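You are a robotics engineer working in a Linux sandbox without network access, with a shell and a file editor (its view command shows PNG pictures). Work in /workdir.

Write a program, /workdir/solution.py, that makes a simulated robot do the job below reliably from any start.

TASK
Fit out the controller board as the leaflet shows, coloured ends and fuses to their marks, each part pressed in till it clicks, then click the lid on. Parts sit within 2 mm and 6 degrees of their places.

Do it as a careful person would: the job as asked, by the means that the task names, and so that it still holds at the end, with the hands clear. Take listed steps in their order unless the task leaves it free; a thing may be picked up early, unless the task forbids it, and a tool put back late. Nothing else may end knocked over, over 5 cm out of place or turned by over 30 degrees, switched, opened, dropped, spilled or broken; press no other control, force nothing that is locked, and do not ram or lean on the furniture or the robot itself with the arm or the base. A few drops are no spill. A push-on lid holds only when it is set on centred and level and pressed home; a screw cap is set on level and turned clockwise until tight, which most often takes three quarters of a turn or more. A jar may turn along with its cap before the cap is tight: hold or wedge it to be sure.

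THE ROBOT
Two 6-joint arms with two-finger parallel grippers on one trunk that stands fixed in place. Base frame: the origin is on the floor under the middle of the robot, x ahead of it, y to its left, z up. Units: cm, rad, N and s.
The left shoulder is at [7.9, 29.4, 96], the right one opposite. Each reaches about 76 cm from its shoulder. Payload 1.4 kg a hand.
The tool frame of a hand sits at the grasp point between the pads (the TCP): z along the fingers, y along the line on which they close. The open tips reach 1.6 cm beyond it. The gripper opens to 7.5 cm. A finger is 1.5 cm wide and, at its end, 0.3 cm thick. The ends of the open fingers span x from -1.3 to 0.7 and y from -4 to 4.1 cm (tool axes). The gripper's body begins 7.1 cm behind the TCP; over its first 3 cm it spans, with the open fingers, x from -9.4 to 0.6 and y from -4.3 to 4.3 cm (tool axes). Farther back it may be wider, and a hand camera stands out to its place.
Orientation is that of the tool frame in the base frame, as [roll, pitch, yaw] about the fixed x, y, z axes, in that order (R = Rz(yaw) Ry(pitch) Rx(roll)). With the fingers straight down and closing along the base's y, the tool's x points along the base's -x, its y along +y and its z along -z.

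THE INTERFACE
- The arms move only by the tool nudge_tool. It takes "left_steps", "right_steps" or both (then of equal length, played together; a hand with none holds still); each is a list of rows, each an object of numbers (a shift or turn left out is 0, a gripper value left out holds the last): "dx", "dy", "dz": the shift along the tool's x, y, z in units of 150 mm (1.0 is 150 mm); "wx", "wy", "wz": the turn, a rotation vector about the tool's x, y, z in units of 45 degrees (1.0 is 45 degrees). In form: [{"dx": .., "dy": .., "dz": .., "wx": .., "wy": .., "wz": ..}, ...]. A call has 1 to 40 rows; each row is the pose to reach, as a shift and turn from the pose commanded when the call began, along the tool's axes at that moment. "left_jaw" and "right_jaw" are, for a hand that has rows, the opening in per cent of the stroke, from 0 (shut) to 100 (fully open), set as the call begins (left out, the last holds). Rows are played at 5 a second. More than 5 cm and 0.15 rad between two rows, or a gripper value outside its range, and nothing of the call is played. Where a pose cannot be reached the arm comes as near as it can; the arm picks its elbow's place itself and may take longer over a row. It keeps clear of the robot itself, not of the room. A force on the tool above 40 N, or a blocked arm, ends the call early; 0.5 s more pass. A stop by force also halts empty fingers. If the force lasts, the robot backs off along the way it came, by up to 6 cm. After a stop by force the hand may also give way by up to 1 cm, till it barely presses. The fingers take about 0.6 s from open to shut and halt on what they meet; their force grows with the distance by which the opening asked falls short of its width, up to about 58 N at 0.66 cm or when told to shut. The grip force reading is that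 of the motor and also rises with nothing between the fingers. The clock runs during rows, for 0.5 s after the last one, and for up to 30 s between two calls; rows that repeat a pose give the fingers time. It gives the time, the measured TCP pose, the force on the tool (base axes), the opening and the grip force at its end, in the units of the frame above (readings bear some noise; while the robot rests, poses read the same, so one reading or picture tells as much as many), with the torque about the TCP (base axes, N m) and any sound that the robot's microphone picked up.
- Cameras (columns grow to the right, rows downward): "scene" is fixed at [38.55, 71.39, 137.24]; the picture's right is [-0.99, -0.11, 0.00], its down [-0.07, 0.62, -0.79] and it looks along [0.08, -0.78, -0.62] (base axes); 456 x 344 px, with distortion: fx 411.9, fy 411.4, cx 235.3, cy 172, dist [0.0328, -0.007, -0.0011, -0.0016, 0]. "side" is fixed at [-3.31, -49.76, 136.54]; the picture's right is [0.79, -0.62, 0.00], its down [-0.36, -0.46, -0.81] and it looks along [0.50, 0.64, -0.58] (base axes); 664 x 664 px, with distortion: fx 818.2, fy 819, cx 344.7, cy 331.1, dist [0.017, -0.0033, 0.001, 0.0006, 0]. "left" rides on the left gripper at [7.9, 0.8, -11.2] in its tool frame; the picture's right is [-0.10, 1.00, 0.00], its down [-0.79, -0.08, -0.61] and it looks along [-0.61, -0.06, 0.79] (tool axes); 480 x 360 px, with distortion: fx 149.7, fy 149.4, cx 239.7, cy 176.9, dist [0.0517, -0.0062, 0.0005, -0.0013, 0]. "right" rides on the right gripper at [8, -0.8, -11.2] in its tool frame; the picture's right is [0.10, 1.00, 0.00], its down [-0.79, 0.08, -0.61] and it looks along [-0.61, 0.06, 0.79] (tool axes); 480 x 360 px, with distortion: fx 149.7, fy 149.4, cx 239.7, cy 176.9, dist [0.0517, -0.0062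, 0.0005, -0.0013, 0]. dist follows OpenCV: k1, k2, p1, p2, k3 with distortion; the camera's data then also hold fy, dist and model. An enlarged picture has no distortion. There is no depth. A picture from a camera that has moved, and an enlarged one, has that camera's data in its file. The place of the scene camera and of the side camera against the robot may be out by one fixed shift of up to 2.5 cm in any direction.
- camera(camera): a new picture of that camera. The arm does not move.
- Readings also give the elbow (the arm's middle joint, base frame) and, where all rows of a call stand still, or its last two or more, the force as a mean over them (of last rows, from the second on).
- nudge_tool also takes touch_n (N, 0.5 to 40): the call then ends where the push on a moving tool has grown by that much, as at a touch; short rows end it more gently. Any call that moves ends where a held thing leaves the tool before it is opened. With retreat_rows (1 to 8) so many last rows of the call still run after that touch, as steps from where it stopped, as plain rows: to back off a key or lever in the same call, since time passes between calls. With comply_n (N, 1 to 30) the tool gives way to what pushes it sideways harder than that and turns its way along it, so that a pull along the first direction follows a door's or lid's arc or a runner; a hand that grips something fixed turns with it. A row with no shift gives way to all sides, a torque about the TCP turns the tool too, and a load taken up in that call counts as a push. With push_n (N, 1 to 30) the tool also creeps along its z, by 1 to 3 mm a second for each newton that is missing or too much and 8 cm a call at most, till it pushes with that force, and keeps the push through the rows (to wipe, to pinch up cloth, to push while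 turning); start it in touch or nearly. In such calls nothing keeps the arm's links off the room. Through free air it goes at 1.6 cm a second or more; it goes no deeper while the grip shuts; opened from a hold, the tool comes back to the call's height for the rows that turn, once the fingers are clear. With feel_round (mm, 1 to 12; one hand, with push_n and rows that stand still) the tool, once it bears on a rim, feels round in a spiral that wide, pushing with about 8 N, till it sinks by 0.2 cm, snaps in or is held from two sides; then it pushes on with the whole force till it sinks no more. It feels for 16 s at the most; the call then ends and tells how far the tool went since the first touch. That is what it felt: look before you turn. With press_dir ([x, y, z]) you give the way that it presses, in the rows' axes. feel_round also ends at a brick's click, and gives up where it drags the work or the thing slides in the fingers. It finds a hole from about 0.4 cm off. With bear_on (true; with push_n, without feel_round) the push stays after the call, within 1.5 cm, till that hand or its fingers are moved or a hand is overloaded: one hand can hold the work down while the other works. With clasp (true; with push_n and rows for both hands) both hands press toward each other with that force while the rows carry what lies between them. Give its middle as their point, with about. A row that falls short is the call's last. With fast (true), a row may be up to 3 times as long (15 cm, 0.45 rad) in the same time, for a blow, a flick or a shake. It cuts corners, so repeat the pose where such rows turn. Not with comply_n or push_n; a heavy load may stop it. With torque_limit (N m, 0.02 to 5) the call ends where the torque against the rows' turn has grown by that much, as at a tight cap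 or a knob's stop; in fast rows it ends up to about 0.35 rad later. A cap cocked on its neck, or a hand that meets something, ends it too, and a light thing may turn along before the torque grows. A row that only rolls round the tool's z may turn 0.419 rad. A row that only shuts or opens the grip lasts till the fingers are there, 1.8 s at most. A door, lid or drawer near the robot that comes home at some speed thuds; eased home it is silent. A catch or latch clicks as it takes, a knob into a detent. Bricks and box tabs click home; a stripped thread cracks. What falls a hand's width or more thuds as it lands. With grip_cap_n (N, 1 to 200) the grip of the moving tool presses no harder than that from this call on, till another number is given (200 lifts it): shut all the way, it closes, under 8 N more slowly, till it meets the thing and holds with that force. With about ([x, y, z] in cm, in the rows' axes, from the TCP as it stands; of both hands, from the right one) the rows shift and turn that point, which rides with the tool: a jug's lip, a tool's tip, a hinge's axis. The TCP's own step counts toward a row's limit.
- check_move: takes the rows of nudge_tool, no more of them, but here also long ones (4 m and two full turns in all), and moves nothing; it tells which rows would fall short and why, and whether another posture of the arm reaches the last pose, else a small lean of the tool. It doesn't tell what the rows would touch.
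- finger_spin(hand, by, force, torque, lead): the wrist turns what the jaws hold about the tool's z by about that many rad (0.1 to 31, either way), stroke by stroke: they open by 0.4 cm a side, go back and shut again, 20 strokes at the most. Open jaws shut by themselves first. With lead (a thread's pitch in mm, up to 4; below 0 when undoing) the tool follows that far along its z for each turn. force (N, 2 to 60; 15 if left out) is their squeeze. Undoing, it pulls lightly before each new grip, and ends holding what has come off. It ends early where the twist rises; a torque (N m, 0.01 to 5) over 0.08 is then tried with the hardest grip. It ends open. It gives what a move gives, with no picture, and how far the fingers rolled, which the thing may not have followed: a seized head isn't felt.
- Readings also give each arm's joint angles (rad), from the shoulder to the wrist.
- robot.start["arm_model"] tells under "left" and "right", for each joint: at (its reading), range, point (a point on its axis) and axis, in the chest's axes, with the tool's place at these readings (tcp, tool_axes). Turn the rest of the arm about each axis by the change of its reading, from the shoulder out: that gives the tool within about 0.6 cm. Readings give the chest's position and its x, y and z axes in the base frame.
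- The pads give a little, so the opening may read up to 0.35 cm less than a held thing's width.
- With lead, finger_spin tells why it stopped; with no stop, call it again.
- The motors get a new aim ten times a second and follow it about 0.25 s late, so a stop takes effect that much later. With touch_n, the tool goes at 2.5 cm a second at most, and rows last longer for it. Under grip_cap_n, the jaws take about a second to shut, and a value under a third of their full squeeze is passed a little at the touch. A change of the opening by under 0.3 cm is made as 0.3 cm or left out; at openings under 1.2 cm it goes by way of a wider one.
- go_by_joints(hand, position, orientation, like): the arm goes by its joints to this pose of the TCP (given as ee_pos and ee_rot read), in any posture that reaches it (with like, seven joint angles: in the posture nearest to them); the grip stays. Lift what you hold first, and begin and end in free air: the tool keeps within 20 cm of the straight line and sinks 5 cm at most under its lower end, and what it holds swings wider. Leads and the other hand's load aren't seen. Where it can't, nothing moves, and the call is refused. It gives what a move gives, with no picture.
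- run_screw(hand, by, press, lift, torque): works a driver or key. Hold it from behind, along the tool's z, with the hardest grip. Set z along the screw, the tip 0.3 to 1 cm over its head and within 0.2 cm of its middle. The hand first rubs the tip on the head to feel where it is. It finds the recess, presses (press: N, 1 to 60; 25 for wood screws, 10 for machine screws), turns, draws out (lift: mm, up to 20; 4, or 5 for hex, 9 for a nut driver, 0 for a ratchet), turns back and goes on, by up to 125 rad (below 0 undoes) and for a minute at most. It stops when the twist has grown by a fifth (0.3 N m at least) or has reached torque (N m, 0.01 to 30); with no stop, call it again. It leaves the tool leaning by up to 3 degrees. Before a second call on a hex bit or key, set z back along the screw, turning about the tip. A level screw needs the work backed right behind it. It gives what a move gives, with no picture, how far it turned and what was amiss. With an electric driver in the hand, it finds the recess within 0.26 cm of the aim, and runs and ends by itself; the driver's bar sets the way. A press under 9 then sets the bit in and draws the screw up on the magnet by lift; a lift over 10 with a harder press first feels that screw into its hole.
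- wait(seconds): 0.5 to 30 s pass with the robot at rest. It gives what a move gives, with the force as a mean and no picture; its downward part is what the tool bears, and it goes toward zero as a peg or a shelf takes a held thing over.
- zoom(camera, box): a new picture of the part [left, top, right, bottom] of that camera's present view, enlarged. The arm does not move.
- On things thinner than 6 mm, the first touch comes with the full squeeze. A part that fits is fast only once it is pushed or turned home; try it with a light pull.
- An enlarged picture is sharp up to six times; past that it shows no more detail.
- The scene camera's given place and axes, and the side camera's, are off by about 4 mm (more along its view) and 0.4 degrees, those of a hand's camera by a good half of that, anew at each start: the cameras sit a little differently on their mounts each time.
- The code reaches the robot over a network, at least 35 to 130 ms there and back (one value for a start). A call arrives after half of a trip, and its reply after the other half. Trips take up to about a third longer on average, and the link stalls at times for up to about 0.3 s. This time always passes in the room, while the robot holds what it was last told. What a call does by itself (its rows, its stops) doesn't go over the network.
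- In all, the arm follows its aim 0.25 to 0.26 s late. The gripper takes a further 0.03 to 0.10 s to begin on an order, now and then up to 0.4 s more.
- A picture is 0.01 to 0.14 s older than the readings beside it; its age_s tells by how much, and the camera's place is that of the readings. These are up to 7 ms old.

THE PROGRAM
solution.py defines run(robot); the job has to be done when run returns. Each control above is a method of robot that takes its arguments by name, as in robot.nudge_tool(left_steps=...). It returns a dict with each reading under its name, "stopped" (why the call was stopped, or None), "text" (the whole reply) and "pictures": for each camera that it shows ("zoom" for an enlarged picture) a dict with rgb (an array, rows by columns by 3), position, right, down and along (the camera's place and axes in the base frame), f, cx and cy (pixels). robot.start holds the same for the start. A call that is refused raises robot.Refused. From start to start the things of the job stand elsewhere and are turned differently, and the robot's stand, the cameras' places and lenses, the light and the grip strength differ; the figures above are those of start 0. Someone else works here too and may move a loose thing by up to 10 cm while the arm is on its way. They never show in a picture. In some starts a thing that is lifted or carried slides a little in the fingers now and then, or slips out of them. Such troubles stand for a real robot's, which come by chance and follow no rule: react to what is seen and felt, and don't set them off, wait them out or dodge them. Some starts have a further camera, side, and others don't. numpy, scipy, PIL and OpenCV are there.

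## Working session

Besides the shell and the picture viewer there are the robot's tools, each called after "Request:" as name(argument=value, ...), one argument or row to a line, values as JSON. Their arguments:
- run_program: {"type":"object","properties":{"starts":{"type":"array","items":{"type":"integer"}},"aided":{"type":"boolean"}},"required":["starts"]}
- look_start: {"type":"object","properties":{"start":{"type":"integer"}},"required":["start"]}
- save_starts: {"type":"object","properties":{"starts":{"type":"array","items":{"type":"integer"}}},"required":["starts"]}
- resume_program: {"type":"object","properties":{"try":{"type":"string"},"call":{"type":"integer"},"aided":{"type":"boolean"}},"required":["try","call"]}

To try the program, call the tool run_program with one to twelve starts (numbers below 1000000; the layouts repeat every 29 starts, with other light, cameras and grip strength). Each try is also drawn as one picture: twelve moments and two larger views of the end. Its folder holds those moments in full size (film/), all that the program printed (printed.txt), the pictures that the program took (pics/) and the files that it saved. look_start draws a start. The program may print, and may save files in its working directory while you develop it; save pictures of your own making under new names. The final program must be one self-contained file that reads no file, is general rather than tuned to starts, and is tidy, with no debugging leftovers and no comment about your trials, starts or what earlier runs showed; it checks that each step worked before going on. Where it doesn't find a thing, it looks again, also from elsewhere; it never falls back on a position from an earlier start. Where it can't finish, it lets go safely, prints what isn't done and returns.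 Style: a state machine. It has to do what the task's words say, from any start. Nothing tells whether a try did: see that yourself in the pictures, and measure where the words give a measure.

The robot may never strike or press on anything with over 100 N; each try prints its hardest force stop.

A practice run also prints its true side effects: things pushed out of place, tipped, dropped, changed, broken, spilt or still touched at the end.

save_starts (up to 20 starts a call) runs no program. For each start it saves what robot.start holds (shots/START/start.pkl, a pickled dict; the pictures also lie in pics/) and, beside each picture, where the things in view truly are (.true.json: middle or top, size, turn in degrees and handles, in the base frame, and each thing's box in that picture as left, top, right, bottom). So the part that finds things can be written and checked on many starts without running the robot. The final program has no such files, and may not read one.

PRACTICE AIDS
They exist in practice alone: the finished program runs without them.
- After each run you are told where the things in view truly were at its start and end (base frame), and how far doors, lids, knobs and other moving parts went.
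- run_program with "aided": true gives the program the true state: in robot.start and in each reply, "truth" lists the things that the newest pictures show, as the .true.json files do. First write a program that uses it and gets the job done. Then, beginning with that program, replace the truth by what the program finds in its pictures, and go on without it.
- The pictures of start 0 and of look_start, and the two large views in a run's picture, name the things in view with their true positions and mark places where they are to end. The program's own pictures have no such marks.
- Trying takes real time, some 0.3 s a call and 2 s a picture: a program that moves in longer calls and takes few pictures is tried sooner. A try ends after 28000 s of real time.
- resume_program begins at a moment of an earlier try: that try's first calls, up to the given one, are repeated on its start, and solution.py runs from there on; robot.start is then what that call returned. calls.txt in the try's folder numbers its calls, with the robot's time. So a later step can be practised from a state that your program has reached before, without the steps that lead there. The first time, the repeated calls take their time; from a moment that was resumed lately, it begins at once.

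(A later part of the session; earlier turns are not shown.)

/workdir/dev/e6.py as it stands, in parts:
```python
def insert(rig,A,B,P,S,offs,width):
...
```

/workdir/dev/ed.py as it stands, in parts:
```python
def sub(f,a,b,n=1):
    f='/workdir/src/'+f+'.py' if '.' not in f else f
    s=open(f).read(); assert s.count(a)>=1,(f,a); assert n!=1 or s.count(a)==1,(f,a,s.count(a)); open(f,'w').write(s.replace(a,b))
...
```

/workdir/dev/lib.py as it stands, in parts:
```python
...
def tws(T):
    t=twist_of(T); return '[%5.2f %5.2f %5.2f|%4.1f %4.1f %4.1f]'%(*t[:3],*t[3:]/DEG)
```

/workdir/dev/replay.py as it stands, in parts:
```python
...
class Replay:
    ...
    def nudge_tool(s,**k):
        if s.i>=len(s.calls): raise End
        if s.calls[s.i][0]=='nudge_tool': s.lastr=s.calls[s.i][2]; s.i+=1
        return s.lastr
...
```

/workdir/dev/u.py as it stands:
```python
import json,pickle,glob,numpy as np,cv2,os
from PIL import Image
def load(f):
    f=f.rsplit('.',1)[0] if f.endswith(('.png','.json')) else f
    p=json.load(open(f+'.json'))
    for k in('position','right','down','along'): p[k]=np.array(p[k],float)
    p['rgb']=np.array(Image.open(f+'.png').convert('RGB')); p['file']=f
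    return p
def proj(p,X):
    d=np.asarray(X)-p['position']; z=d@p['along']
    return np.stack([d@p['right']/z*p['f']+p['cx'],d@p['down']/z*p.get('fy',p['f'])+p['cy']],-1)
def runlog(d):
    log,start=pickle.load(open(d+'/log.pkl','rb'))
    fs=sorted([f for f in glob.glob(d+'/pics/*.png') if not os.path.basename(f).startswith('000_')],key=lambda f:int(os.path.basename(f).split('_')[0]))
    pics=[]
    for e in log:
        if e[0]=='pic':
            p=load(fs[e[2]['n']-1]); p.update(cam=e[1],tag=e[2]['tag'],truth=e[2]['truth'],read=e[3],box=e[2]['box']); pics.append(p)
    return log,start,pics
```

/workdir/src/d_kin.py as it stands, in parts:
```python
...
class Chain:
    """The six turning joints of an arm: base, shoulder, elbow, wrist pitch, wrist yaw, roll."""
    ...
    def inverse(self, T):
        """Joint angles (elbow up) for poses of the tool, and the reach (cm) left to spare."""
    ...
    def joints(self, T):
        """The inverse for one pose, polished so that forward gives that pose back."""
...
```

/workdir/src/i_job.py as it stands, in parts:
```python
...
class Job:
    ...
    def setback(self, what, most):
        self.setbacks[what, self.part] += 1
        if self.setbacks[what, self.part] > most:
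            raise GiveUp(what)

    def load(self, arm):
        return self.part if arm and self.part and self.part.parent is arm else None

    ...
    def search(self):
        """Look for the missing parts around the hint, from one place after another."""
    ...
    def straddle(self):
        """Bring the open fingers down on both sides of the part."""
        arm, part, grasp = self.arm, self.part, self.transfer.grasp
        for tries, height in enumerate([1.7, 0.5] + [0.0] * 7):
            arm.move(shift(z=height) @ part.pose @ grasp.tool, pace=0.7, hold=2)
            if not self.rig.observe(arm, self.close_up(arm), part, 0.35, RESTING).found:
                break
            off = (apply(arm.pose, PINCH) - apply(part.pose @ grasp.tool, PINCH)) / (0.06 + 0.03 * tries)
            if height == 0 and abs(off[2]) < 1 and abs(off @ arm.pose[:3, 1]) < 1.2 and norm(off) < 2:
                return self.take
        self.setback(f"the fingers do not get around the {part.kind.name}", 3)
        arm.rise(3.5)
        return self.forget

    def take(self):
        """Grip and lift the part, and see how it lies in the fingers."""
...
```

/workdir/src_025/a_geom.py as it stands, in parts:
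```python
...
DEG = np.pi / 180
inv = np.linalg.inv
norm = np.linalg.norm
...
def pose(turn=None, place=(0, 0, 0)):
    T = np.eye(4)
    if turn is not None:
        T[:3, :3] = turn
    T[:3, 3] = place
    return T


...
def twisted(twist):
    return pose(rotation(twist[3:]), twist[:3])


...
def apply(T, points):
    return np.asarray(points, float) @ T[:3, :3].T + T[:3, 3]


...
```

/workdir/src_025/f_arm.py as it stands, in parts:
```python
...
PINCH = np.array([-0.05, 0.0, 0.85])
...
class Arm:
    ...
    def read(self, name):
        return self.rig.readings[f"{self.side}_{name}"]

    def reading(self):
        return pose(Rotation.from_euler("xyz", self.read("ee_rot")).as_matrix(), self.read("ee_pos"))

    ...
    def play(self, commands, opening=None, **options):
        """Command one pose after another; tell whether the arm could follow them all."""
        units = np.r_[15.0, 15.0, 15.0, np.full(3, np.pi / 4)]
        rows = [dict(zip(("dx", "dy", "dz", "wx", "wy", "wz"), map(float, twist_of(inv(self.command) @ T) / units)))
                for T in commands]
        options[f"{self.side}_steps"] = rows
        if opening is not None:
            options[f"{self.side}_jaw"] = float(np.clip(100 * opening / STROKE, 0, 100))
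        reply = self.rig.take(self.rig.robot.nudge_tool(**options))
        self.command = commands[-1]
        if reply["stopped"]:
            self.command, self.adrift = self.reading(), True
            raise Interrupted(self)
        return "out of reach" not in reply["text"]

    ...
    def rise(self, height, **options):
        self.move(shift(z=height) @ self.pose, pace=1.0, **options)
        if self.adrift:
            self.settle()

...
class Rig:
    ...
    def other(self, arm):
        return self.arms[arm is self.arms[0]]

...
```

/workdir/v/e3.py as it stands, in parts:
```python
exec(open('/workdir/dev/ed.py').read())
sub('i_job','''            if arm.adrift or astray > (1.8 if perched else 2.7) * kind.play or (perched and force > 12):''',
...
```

```bash
cd /workdir && cat > v/t74.py <<'E'
import sys; sys.path.insert(0,'/workdir/dev')
from lib import *
U=np.r_[15.0,15,15,np.full(3,np.pi/4)]
def rd(r,s): return pose(Rotation.from_euler('xyz',r[s+'_ee_rot']).as_matrix(),r[s+'_ee_pos'])
d=sys.argv[1]
start,calls=pickle.load(open(d+'/rec.pkl','rb'))
stops=[i for i,(n,k,r) in enumerate(calls) if n=='nudge_tool' and r['stopped']]
i0=stops[0]; s0='left' if 'left_steps' in calls[i0][1] else 'right'; s='left' if s0=='right' else 'right'
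ch=Chain(start,s)
cmd=rd(start,s); last=start; alt=None
for i,(n,k,r) in enumerate(calls):
    if n!='nudge_tool': continue
    if i==i0: alt=rd(last,s)
    if abs(i-i0)<5: print('   ',i,'idle reading',tws(inv(cmd)@rd(r,s)))
    if s+'_steps' in k:
        D=twisted(np.array([k[s+'_steps'][-1][x] for x in("dx","dy","dz","wx","wy","wz")])*U); cmd=cmd@D
        if alt is not None: alt=alt@D
        q=ch.joints(rd(r,s))
        if i0-90<i<i0+90: print(i,rd(r,s)[:3,3],'kept',(q-ch.joints(cmd))/DEG,'reset',(q-ch.joints(alt))/DEG if alt is not None else '', 'OUT' if 'out of reach' in r['text'] else '', 'spare %.1f'%ch.inverse(cmd)[1])
    last=r
E
python3 v/t74.py runs/025_start132
```

```text
487 [43.5  -2.77 79.26] kept [ 0.    0.46 -0.4  -0.21  0.08  0.01] reset   spare 5.0
489 [48.49 17.43 82.04] kept [ 0.19 -0.45  0.09  0.47 -0.44 -0.33] reset   spare 10.0
491 [48.07 17.35 79.6 ] kept [ 0.08 -0.3   0.1   0.23 -0.46 -0.21] reset   spare 10.5
493 [48.02 17.22 79.09] kept [ 0.06 -0.22 -0.25  0.75  0.56  0.68] reset   spare 10.7
495 [47.86 17.34 78.72] kept [ 0.01 -0.61  0.12  0.85  0.66  0.45] reset   spare 10.8
497 [47.87 17.36 78.74] kept [ 0.02 -0.53  0.11  0.34  0.13  0.12] reset   spare 10.8
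499 [47.84 17.35 78.67] kept [ 0.06 -0.65  0.02  0.3  -0.01  0.13] reset   spare 10.8
501 [47.79 17.33 78.67] kept [ 0.11 -1.11  0.15  0.06 -0.04  0.09] reset   spare 10.8
503 [47.61 17.35 81.63] kept [ 0.07  0.26  0.19 -0.17  0.08 -0.01] reset   spare 10.2
505 [48.03 17.29 79.74] kept [ 0.02 -0.35 -0.01  0.8   0.2   0.13] reset   spare 10.5
507 [48.01 17.4  79.02] kept [-0.01 -0.36  0.13  0.41  0.38  0.21] reset   spare 10.7
509 [48.14 17.48 78.76] kept [-0.08 -0.53 -0.07  0.56  0.11 -0.  ] reset   spare 10.8
511 [48.1  17.46 78.66] kept [-0.02 -0.46  0.26 -0.37 -0.13  0.06] reset   spare 10.8
513 [48.1  17.46 78.56] kept [-0.02 -0.53 -0.11 -0.21 -0.16  0.11] reset   spare 10.8
515 [48.08 17.44 78.5 ] kept [-0.02 -0.77 -0.32 -0.11 -0.34  0.11] reset   spare 10.8
517 [48.04 17.4  78.34] kept [ 0.04 -1.07 -0.02 -0.69 -0.37  0.12] reset   spare 10.9
519 [48.   17.4  78.21] kept [-0.02 -1.14 -0.41 -0.4  -0.47  0.16] reset   spare 10.9
521 [48.   17.39 77.94] kept [ 0.03 -1.22 -0.29 -0.91 -0.41  0.08] reset   spare 10.9
523 [48.08 17.28 78.18] kept [ 0.08 -0.34  0.02 -0.04 -0.07  0.04] reset   spare 10.8
524 [48.03 17.41 78.12] kept [-0.07 -0.4   0.28 -0.19 -0.1   0.01] reset   spare 10.8
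525 [47.86 17.38 81.55] kept [ 0.12  0.16  0.46 -0.54  0.06  0.02] reset   spare 10.2
527 [ 42.03 -10.62  82.02] kept [-0.04  0.52 -1.55  0.73 -0.49 -0.59] reset   spare 2.7
529 [ 42.04 -10.44  79.77] kept [-0.08 -0.04 -0.28  0.69  0.45  0.13] reset   spare 3.2
531 [ 42.14 -10.36  78.74] kept [-0.01 -0.1  -0.56  1.05  0.32  0.08] reset   spare 3.4
533 [ 41.97 -10.39  78.12] kept [ 0.05 -0.45  0.36  0.41  0.14  0.03] reset   spare 3.5
535 [ 41.89 -10.46  78.11] kept [-0.01 -0.38  0.41 -0.04  0.06  0.18] reset   spare 3.5
537 [ 41.89 -10.51  78.14] kept [ 0.04 -0.42  0.44 -0.14  0.13  0.19] reset   spare 3.5
538 [ 41.81 -10.45  79.53] kept [ 0.04  0.27  0.29 -0.47  0.06  0.03] reset   spare 3.3
540 [43.85 16.58 82.34] kept [ 0.04 -0.43  0.17  0.43  0.57  0.62] reset   spare 15.7
542 [43.85 17.06 79.96] kept [ 0.15 -0.42  0.35  0.22  0.53  0.65] reset   spare 16.1
544 [43.97 16.96 79.48] kept [ 0.17 -0.54  0.56 -0.05 -0.11  0.35] reset   spare 16.1
546 [43.88 16.87 79.1 ] kept [-0.   -0.63  0.47  0.26  0.52  0.33] reset   spare 16.2
548 [43.91 17.01 79.08] kept [-0.09 -0.55  0.21 -0.46  0.34  0.07] reset   spare 16.3
550 [43.89 17.01 79.05] kept [ 0.08 -0.62 -0.14 -0.43 -0.04 -0.14] reset   spare 16.4
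552 [43.82 16.94 78.95] kept [ 0.17 -0.87  0.05 -1.23 -0.28  0.11] reset   spare 16.4
554 [43.87 16.93 78.72] kept [-0.01 -0.67 -0.4  -1.64 -0.7   0.14] reset   spare 16.5
556 [43.77 16.99 78.37] kept [ 0.2  -0.91  0.09 -2.66 -0.8   0.51] reset   spare 16.9
558 [43.93 16.87 78.52] kept [ 0.01 -0.19  0.01 -0.32 -0.21 -0.02] reset   spare 17.0
559 [43.9  16.89 78.51] kept [-0.03 -0.18 -0.01 -0.22 -0.26 -0.03] reset   spare 17.0
560 [43.72 16.91 81.89] kept [ 0.06  0.24  0.45 -0.57  0.03 -0.01] reset   spare 16.1
562 [24.03 34.3  96.9 ] kept [ 0.01 -0.46  0.49 -0.16 -0.56 -0.4 ] reset   spare 19.8
    573 idle reading [ 0.08 -0.15  0.01| 0.4 -0.2  0.4]
    574 idle reading [ 0.08 -0.15  0.01| 0.4 -0.2  0.4]
    576 idle reading [ 0.06 -0.17  0.02| 0.5 -0.3  0.4]
    578 idle reading [ 0.06 -0.17  0.02| 0.5 -0.3  0.4]
    579 idle reading [ 0.06 -0.17  0.02| 0.5 -0.3  0.4]
    580 idle reading [ 0.06 -0.17  0.02| 0.5 -0.3  0.4]
590 [41.56  0.68 97.5 ] kept [ 0.47 -1.29  1.3  -1.12  0.39  0.7 ] reset [-0.01 -0.67  0.86 -0.9   0.52  0.6 ]  spare 5.2
594 [24.49 34.39 96.59] kept [ 0.17 -0.32  0.5  -0.7  -0.13  0.2 ] reset [ 0.08  0.06  0.18 -0.62  0.31  0.52]  spare 19.9
617 [ 47.57 -11.    86.25] kept [ 0.52 -0.94  0.32 -0.32  0.25  0.71] reset [ 0.   -0.34 -0.1  -0.09  0.29  0.58]  spare 3.6
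619 [ 47.54 -10.87  84.04] kept [ 0.5  -0.93  0.23  0.42  0.33  0.69] reset [-0.03 -0.35 -0.17  0.64  0.37  0.56]  spare 3.9
621 [ 47.88 -10.84  83.43] kept [ 0.69 -1.05 -0.69  0.9   0.15  0.23] reset [ 0.16 -0.47 -1.07  1.12  0.2   0.09]  spare 4.2
623 [ 47.98 -10.83  83.31] kept [ 0.75 -1.7  -0.13  0.7   0.88  0.11] reset [ 0.22 -1.13 -0.51  0.92  0.93 -0.03]  spare 4.2
625 [ 48.35 -11.01  83.38] kept [ 0.68 -1.38 -0.62  0.36  0.93  0.26] reset [ 0.15 -0.81 -1.    0.58  0.98  0.12]  spare 4.1
627 [ 48.99 -11.28  83.37] kept [ 0.61 -1.62  0.07 -1.56  0.93  0.18] reset [ 0.08 -1.03 -0.34 -1.33  0.98  0.04]  spare 3.6
629 [ 49.72 -11.57  83.44] kept [ 0.54 -1.73  0.17 -1.76  0.87  0.27] reset [ 0.01 -1.13 -0.29 -1.5   0.93  0.13]  spare 2.9
631 [ 50.46 -11.82  83.42] kept [ 0.6  -1.87  0.56 -2.    1.08  0.23] reset [ 0.07 -1.23  0.04 -1.7   1.14  0.09]  spare 2.2
633 [ 51.25 -12.07  83.43] kept [ 0.63 -1.73  0.33 -1.94  1.37  0.54] reset [ 0.11 -1.04 -0.3  -1.59  1.44  0.4 ]  spare 1.6
635 [ 51.9  -12.3   83.45] kept [ 0.67 -1.65  0.1  -1.56  1.14  0.33] reset [ 0.14 -0.92 -0.62 -1.17  1.2   0.19]  spare 1.2
637 [ 51.38 -12.52  87.17] kept [ 0.44  0.05 -0.3   0.21 -0.15 -0.  ] reset [-0.08  0.77 -0.98  0.58 -0.1  -0.14]  spare 1.4
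638 [37.28 13.92 97.44] kept [ 0.47 -0.6   0.28 -0.44  0.36  0.71] reset [ 0.05 -0.05 -0.04 -0.3   0.59  0.65]  spare 13.8
640 [24.25 34.4  96.74] kept [-0.06 -0.77  0.45 -0.3  -0.13  0.09] reset [-0.15 -0.39  0.13 -0.22  0.31  0.41]  spare 19.9
649 [41.91  0.51 97.41] kept [ 0.45 -0.74  0.18 -0.23  0.44  0.74] reset [-0.03 -0.12 -0.27  0.    0.57  0.64]  spare 5.1
653 [ 52.42 -10.99  85.82] kept [ 0.46 -0.62  0.06  0.55 -0.57 -0.3 ] reset [-0.05  0.04 -0.51  0.86 -0.51 -0.45]  spare 2.1
655 [ 51.7  -12.45  84.09] kept [ 0.62 -0.97  0.63  0.18  0.46 -0.31] reset [ 0.09 -0.31  0.06  0.49  0.51 -0.45]  spare 2.0
657 [ 52.01 -12.38  83.58] kept [ 0.59 -0.87 -0.95  1.11  1.03  0.41] reset [ 0.06 -0.23 -1.47  1.4   1.07  0.27]  spare 2.3
659 [ 52.52 -12.62  83.48] kept [ 0.72 -1.62  0.49 -1.61  1.34 -0.38] reset [ 0.2  -0.99 -0.02 -1.33  1.39 -0.53]  spare 2.3
661 [ 53.24 -12.9   83.58] kept [ 0.62 -1.83  1.01 -3.18  1.26  0.11] reset [ 0.09 -1.17  0.42 -2.86  1.31 -0.04]  spare 1.8
663 [ 53.91 -13.19  83.57] kept [ 0.67 -1.6   0.45 -2.38  1.36  0.54] reset [ 0.15 -0.87 -0.27 -1.99  1.42  0.39]  spare 1.2
665 [ 54.5  -13.35  83.61] kept [ 0.82 -1.19 -0.7  -0.78  1.98  0.27] reset [ 0.29 -0.5  -1.34 -0.43  2.02  0.11]  spare 1.5
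```

```bash
cd /workdir && cat > /tmp/e.py <<'E'
exec(open('/workdir/dev/ed.py').read())
sub('f_arm','''        """Command one pose after another; tell whether the arm could follow them all."""
''','''        """Command one pose after another; tell whether the arm could follow them all.

        A stop sets the commands of both hands to where they are at that moment.
        """
''')
sub('f_arm','''        reply = self.rig.take(self.rig.robot.nudge_tool(**options))
        self.command = commands[-1]
        if reply["stopped"]:
            self.command, self.adrift = self.reading(), True
''','''        idle = self.rig.other(self)
        resting = idle.reading()
        reply = self.rig.take(self.rig.robot.nudge_tool(**options))
        self.command = commands[-1]
        if reply["stopped"]:
            self.command, self.adrift, idle.command = self.reading(), True, resting
''')
sub('i_job','''            off = (apply(arm.pose, PINCH) - apply(part.pose @ grasp.tool, PINCH)) / (0.06 + 0.03 * tries)
            if height == 0 and abs(off[2]) < 1 and abs(off @ arm.pose[:3, 1]) < 1.2 and norm(off) < 2:
                return self.take
        self.setback(f"the fingers do not get around the {part.kind.name}", 3)
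        arm.rise(3.5)
''','''            off, near = apply(arm.pose, PINCH) - apply(part.pose @ grasp.tool, PINCH), 0.06 + 0.03 * tries
            if height == 0 and abs(off[2]) < near and abs(off @ arm.pose[:3, 1]) < 1.2 * near and norm(off) < 2 * near:
                return self.take
            if height < 1 and off[2] > height + 0.7:
                break
        self.setback(f"the fingers do not get around the {part.kind.name}", 3)
        arm.adrift = True
        arm.rise(3.5)
''')
E
python3 /tmp/e.py; ./mk.sh trace; cat > v/t75.py <<'E'
import re,glob,numpy as np
np.set_printoptions(precision=2,suppress=True)
Z=[[] for _ in range(9)]
for f in glob.glob('runs/02[045]_*/trace.txt'):
    k=None
    for l in open(f):
        if l.startswith('  straddle'): k=0
        elif not l.startswith('    '): k=None
        elif k is not None:
            m=re.search(r'tool\[([^|]*)\|',l)
            if m: Z[k].append(float(m[1].split()[2])-(1.7,.5,0,0,0,0,0,0,0)[k]); k+=1
for z in Z: print(len(z),np.sort(z)[:3],np.sort(z)[-8:])
E
python3 v/t75.py; cat src/h_scene.py
```

```text
596 [-0.41 -0.41 -0.4 ] [0.21 0.22 0.25 0.25 0.26 0.38 0.39 0.46]
596 [-0.47 -0.43 -0.42] [0.21 0.22 0.23 0.24 0.26 0.53 1.01 1.1 ]
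596 [-0.42 -0.42 -0.37] [0.23 0.23 0.24 0.28 0.33 0.36 1.46 1.56]
146 [-0.52 -0.48 -0.41] [0.17 0.18 0.2  0.2  0.21 0.42 1.56 1.64]
54 [-0.31 -0.3  -0.28] [0.12 0.13 0.18 0.25 0.34 0.35 1.58 1.64]
16 [-0.27 -0.21 -0.2 ] [-0.04  0.    0.03  0.03  0.31  0.39  1.63  1.65]
8 [-0.27 -0.23 -0.18] [-0.27 -0.23 -0.18 -0.15 -0.11  0.32  1.61  1.7 ]
5 [-0.12 -0.01  0.11] [-0.12 -0.01  0.11  1.62  1.74]
2 [1.63 1.77] [1.63 1.77]
# ----------------------------------------------------------------------------- scene

TABLE_BELOW_CHEST = 22.0
RESTING = doubt((0.4, 0.4, 0.02), (0.15, 0.15, 3))
VAGUE = doubt((1.5, 1.5, 0.02), (0.1, 0.1, 6))
PROPPED = doubt(1.2, (5, 5, 1))


class Scene:
    """The things of the job, and how they are found in pictures."""

    def __init__(self, rig):
        self.rig = rig
        level = rig.robot.start["chest position"][2] - TABLE_BELOW_CHEST
        self.table = Frame(rig.belief, shift(z=level), doubt((0, 0, 1.5), 0))
        self.board, self.tray = rig.add(board_shape()), rig.add(tray_shape())
        self.parts = [rig.add(kind.shape, kind) for step in LEAFLET for kind, _ in step]
        self.lid = self.parts[-1]
        self.holders = {kind: rig.add(Shape(holder_solids())) for kind in FUSES.values()}

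    @property
    def level(self):
        return self.table.pose[2, 3]

    def floor(self, point):
        """The height over the table of what a part would rest on there."""
        inside = (abs(apply(inv(self.tray.pose), point)[:2]) < self.tray.shape.high[:2]).all()
        return TRAY_FLOOR if inside or not self.tray.parent else 0.0

    def missing(self):
        return [part for part in self.parts[:-1] if not part.parent]

    def rest(self, thing, T, covariance):
        """Believe that a thing stands upright about there."""
        height = self.floor(T[:3, 3]) - thing.shape.low[2] if thing.kind else 0.0
        thing.place(self.table, flat_pose(*T[:2, 3], height, yaw_of(T)), covariance)

    def seek_large(self, arm, view, thing, middle, half):
        """Where within the arms' reach a view may show the board, the tray or the lid."""
        patch = Patch(view, (*middle[:2], self.level + 1), half, half / 90, self.rig.bodies(arm)[:2])
        matches = patch.seek(thing.shape, [shift(z=self.level)], 15 * DEG, 4)
        return [match for match in matches if match.share > 0.2
                and min(norm(match.pose[:2, 3] - one.chain.base[:2]) for one in self.rig.arms) < 66]

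    def confirm_large(self, arm, thing):
        """Find a thing anew in an enlarged picture around where it is thought to be."""
        view = arm.snap(thing.corners(4.0))
        for match in self.seek_large(arm, view, thing, thing.middle, 30)[:1]:
            self.rest(thing, match.pose, VAGUE)
            if self.rig.observe(arm, view, thing, 0.4, PROPPED if thing is self.lid else None).found:
                return self.confirm(arm, arm.snap(thing.corners(1.0)), thing)
        return False

    def candidates(self, arm, middle, half, kinds):
        """An enlarged picture around a point, and in it the best match for each unknown thing."""
        middle = np.array([*middle[:2], self.level + 1.7])
        view = arm.snap(middle + half * np.array([(np.cos(a), np.sin(a), 0) for a in np.arange(8) * np.pi / 4]))
        patch = Patch(view, middle, half, 0.05 + half / 200, self.rig.bodies(arm))
        matches = [(match, kind) for kind in dict.fromkeys(kinds)
                   for match in patch.seek(kind.upright, [shift(z=self.level + TRAY_FLOOR)], 30 * DEG, 7)]
        taken, found = [part.middle for part in self.parts[:-1] if part.parent], []
        for match, kind in sorted(matches, key=lambda pair: -pair[0].area * pair[0].share):
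            spot = apply(match.pose, (kind.upright.low + kind.upright.high) / 2)
            if match.share > 0.18 and all(norm(spot - other) > 1.8 for other in taken):
                taken.append(spot)
                found.append((match, kind, spot))
        return view, found

    def spot_parts(self, arm, middle):
        """Look for the missing parts around a point, and then closely at each likely spot."""
        for _, likely, spot in self.candidates(arm, middle, 12.0, [part.kind for part in self.missing()])[1]:
            if likely not in [part.kind for part in self.missing()]:
                continue
            view, found = self.candidates(arm, spot, 4.0, [part.kind for part in self.parts[:-1]])
            for match, kind, centre in found:
                part = next((part for part in self.missing() if part.kind is kind), None)
                if part and match.share > 0.33 and norm(centre - spot) < 2:
                    part.shape = kind.upright
                    self.rest(part, match.pose, RESTING)
                    if not self.rig.observe(arm, view, part, 0.5).found:
                        part.parent = None

    def confirm(self, arm, view, thing, least=0.57):
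        """Measure a thing in a close view, and make sure of which way round it is where that matters."""
        thing.loosen(RESTING)
        if not (thing.kind and len(thing.kind.turns) > 1):
            guess, rates = thing.seen_from(arm.camera)
            middle = (thing.shape.low + thing.shape.high) / 2
            flip = shift(*middle) @ spin(z=np.pi) @ shift(*-middle)
            counts = [measure(view, thing.shape, T, self.rig.belief.spread(rates), self.rig.bodies(arm, thing), 0).count
                      for T in (guess, guess @ flip)]
            if counts[1] > 1.1 * counts[0]:
                thing.place(self.table, thing.local @ flip, RESTING)
        return self.rig.observe(arm, view, thing, least).found

    def vacant(self, arm, shape, T):
        """Whether a picture shows nothing but the tray's hue around where a shape would stand at T."""
        pink, cell = PAINT_NAMES.index("pink"), 0.2
        lines = [np.arange(low - 0.7, high + 0.7, cell) for low, high in zip(shape.low[:2], shape.high[:2])]
        points = apply(T, np.stack(np.meshgrid(*lines, 0), -1).reshape(-1, 3))
        view = arm.snap(points)
        pixels = view.project(apply(inv(arm.camera.pose), points))
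        bare = view.inside(pixels) & (cast(view, self.rig.bodies(arm), pixels)[2] == pink)
        strange = norm((tone(view.sample(pixels)) - PAINT_TONES[pink])[:, :2], axis=1) > 0.3
        return (bare & strange).sum() * cell ** 2 < 0.6
```

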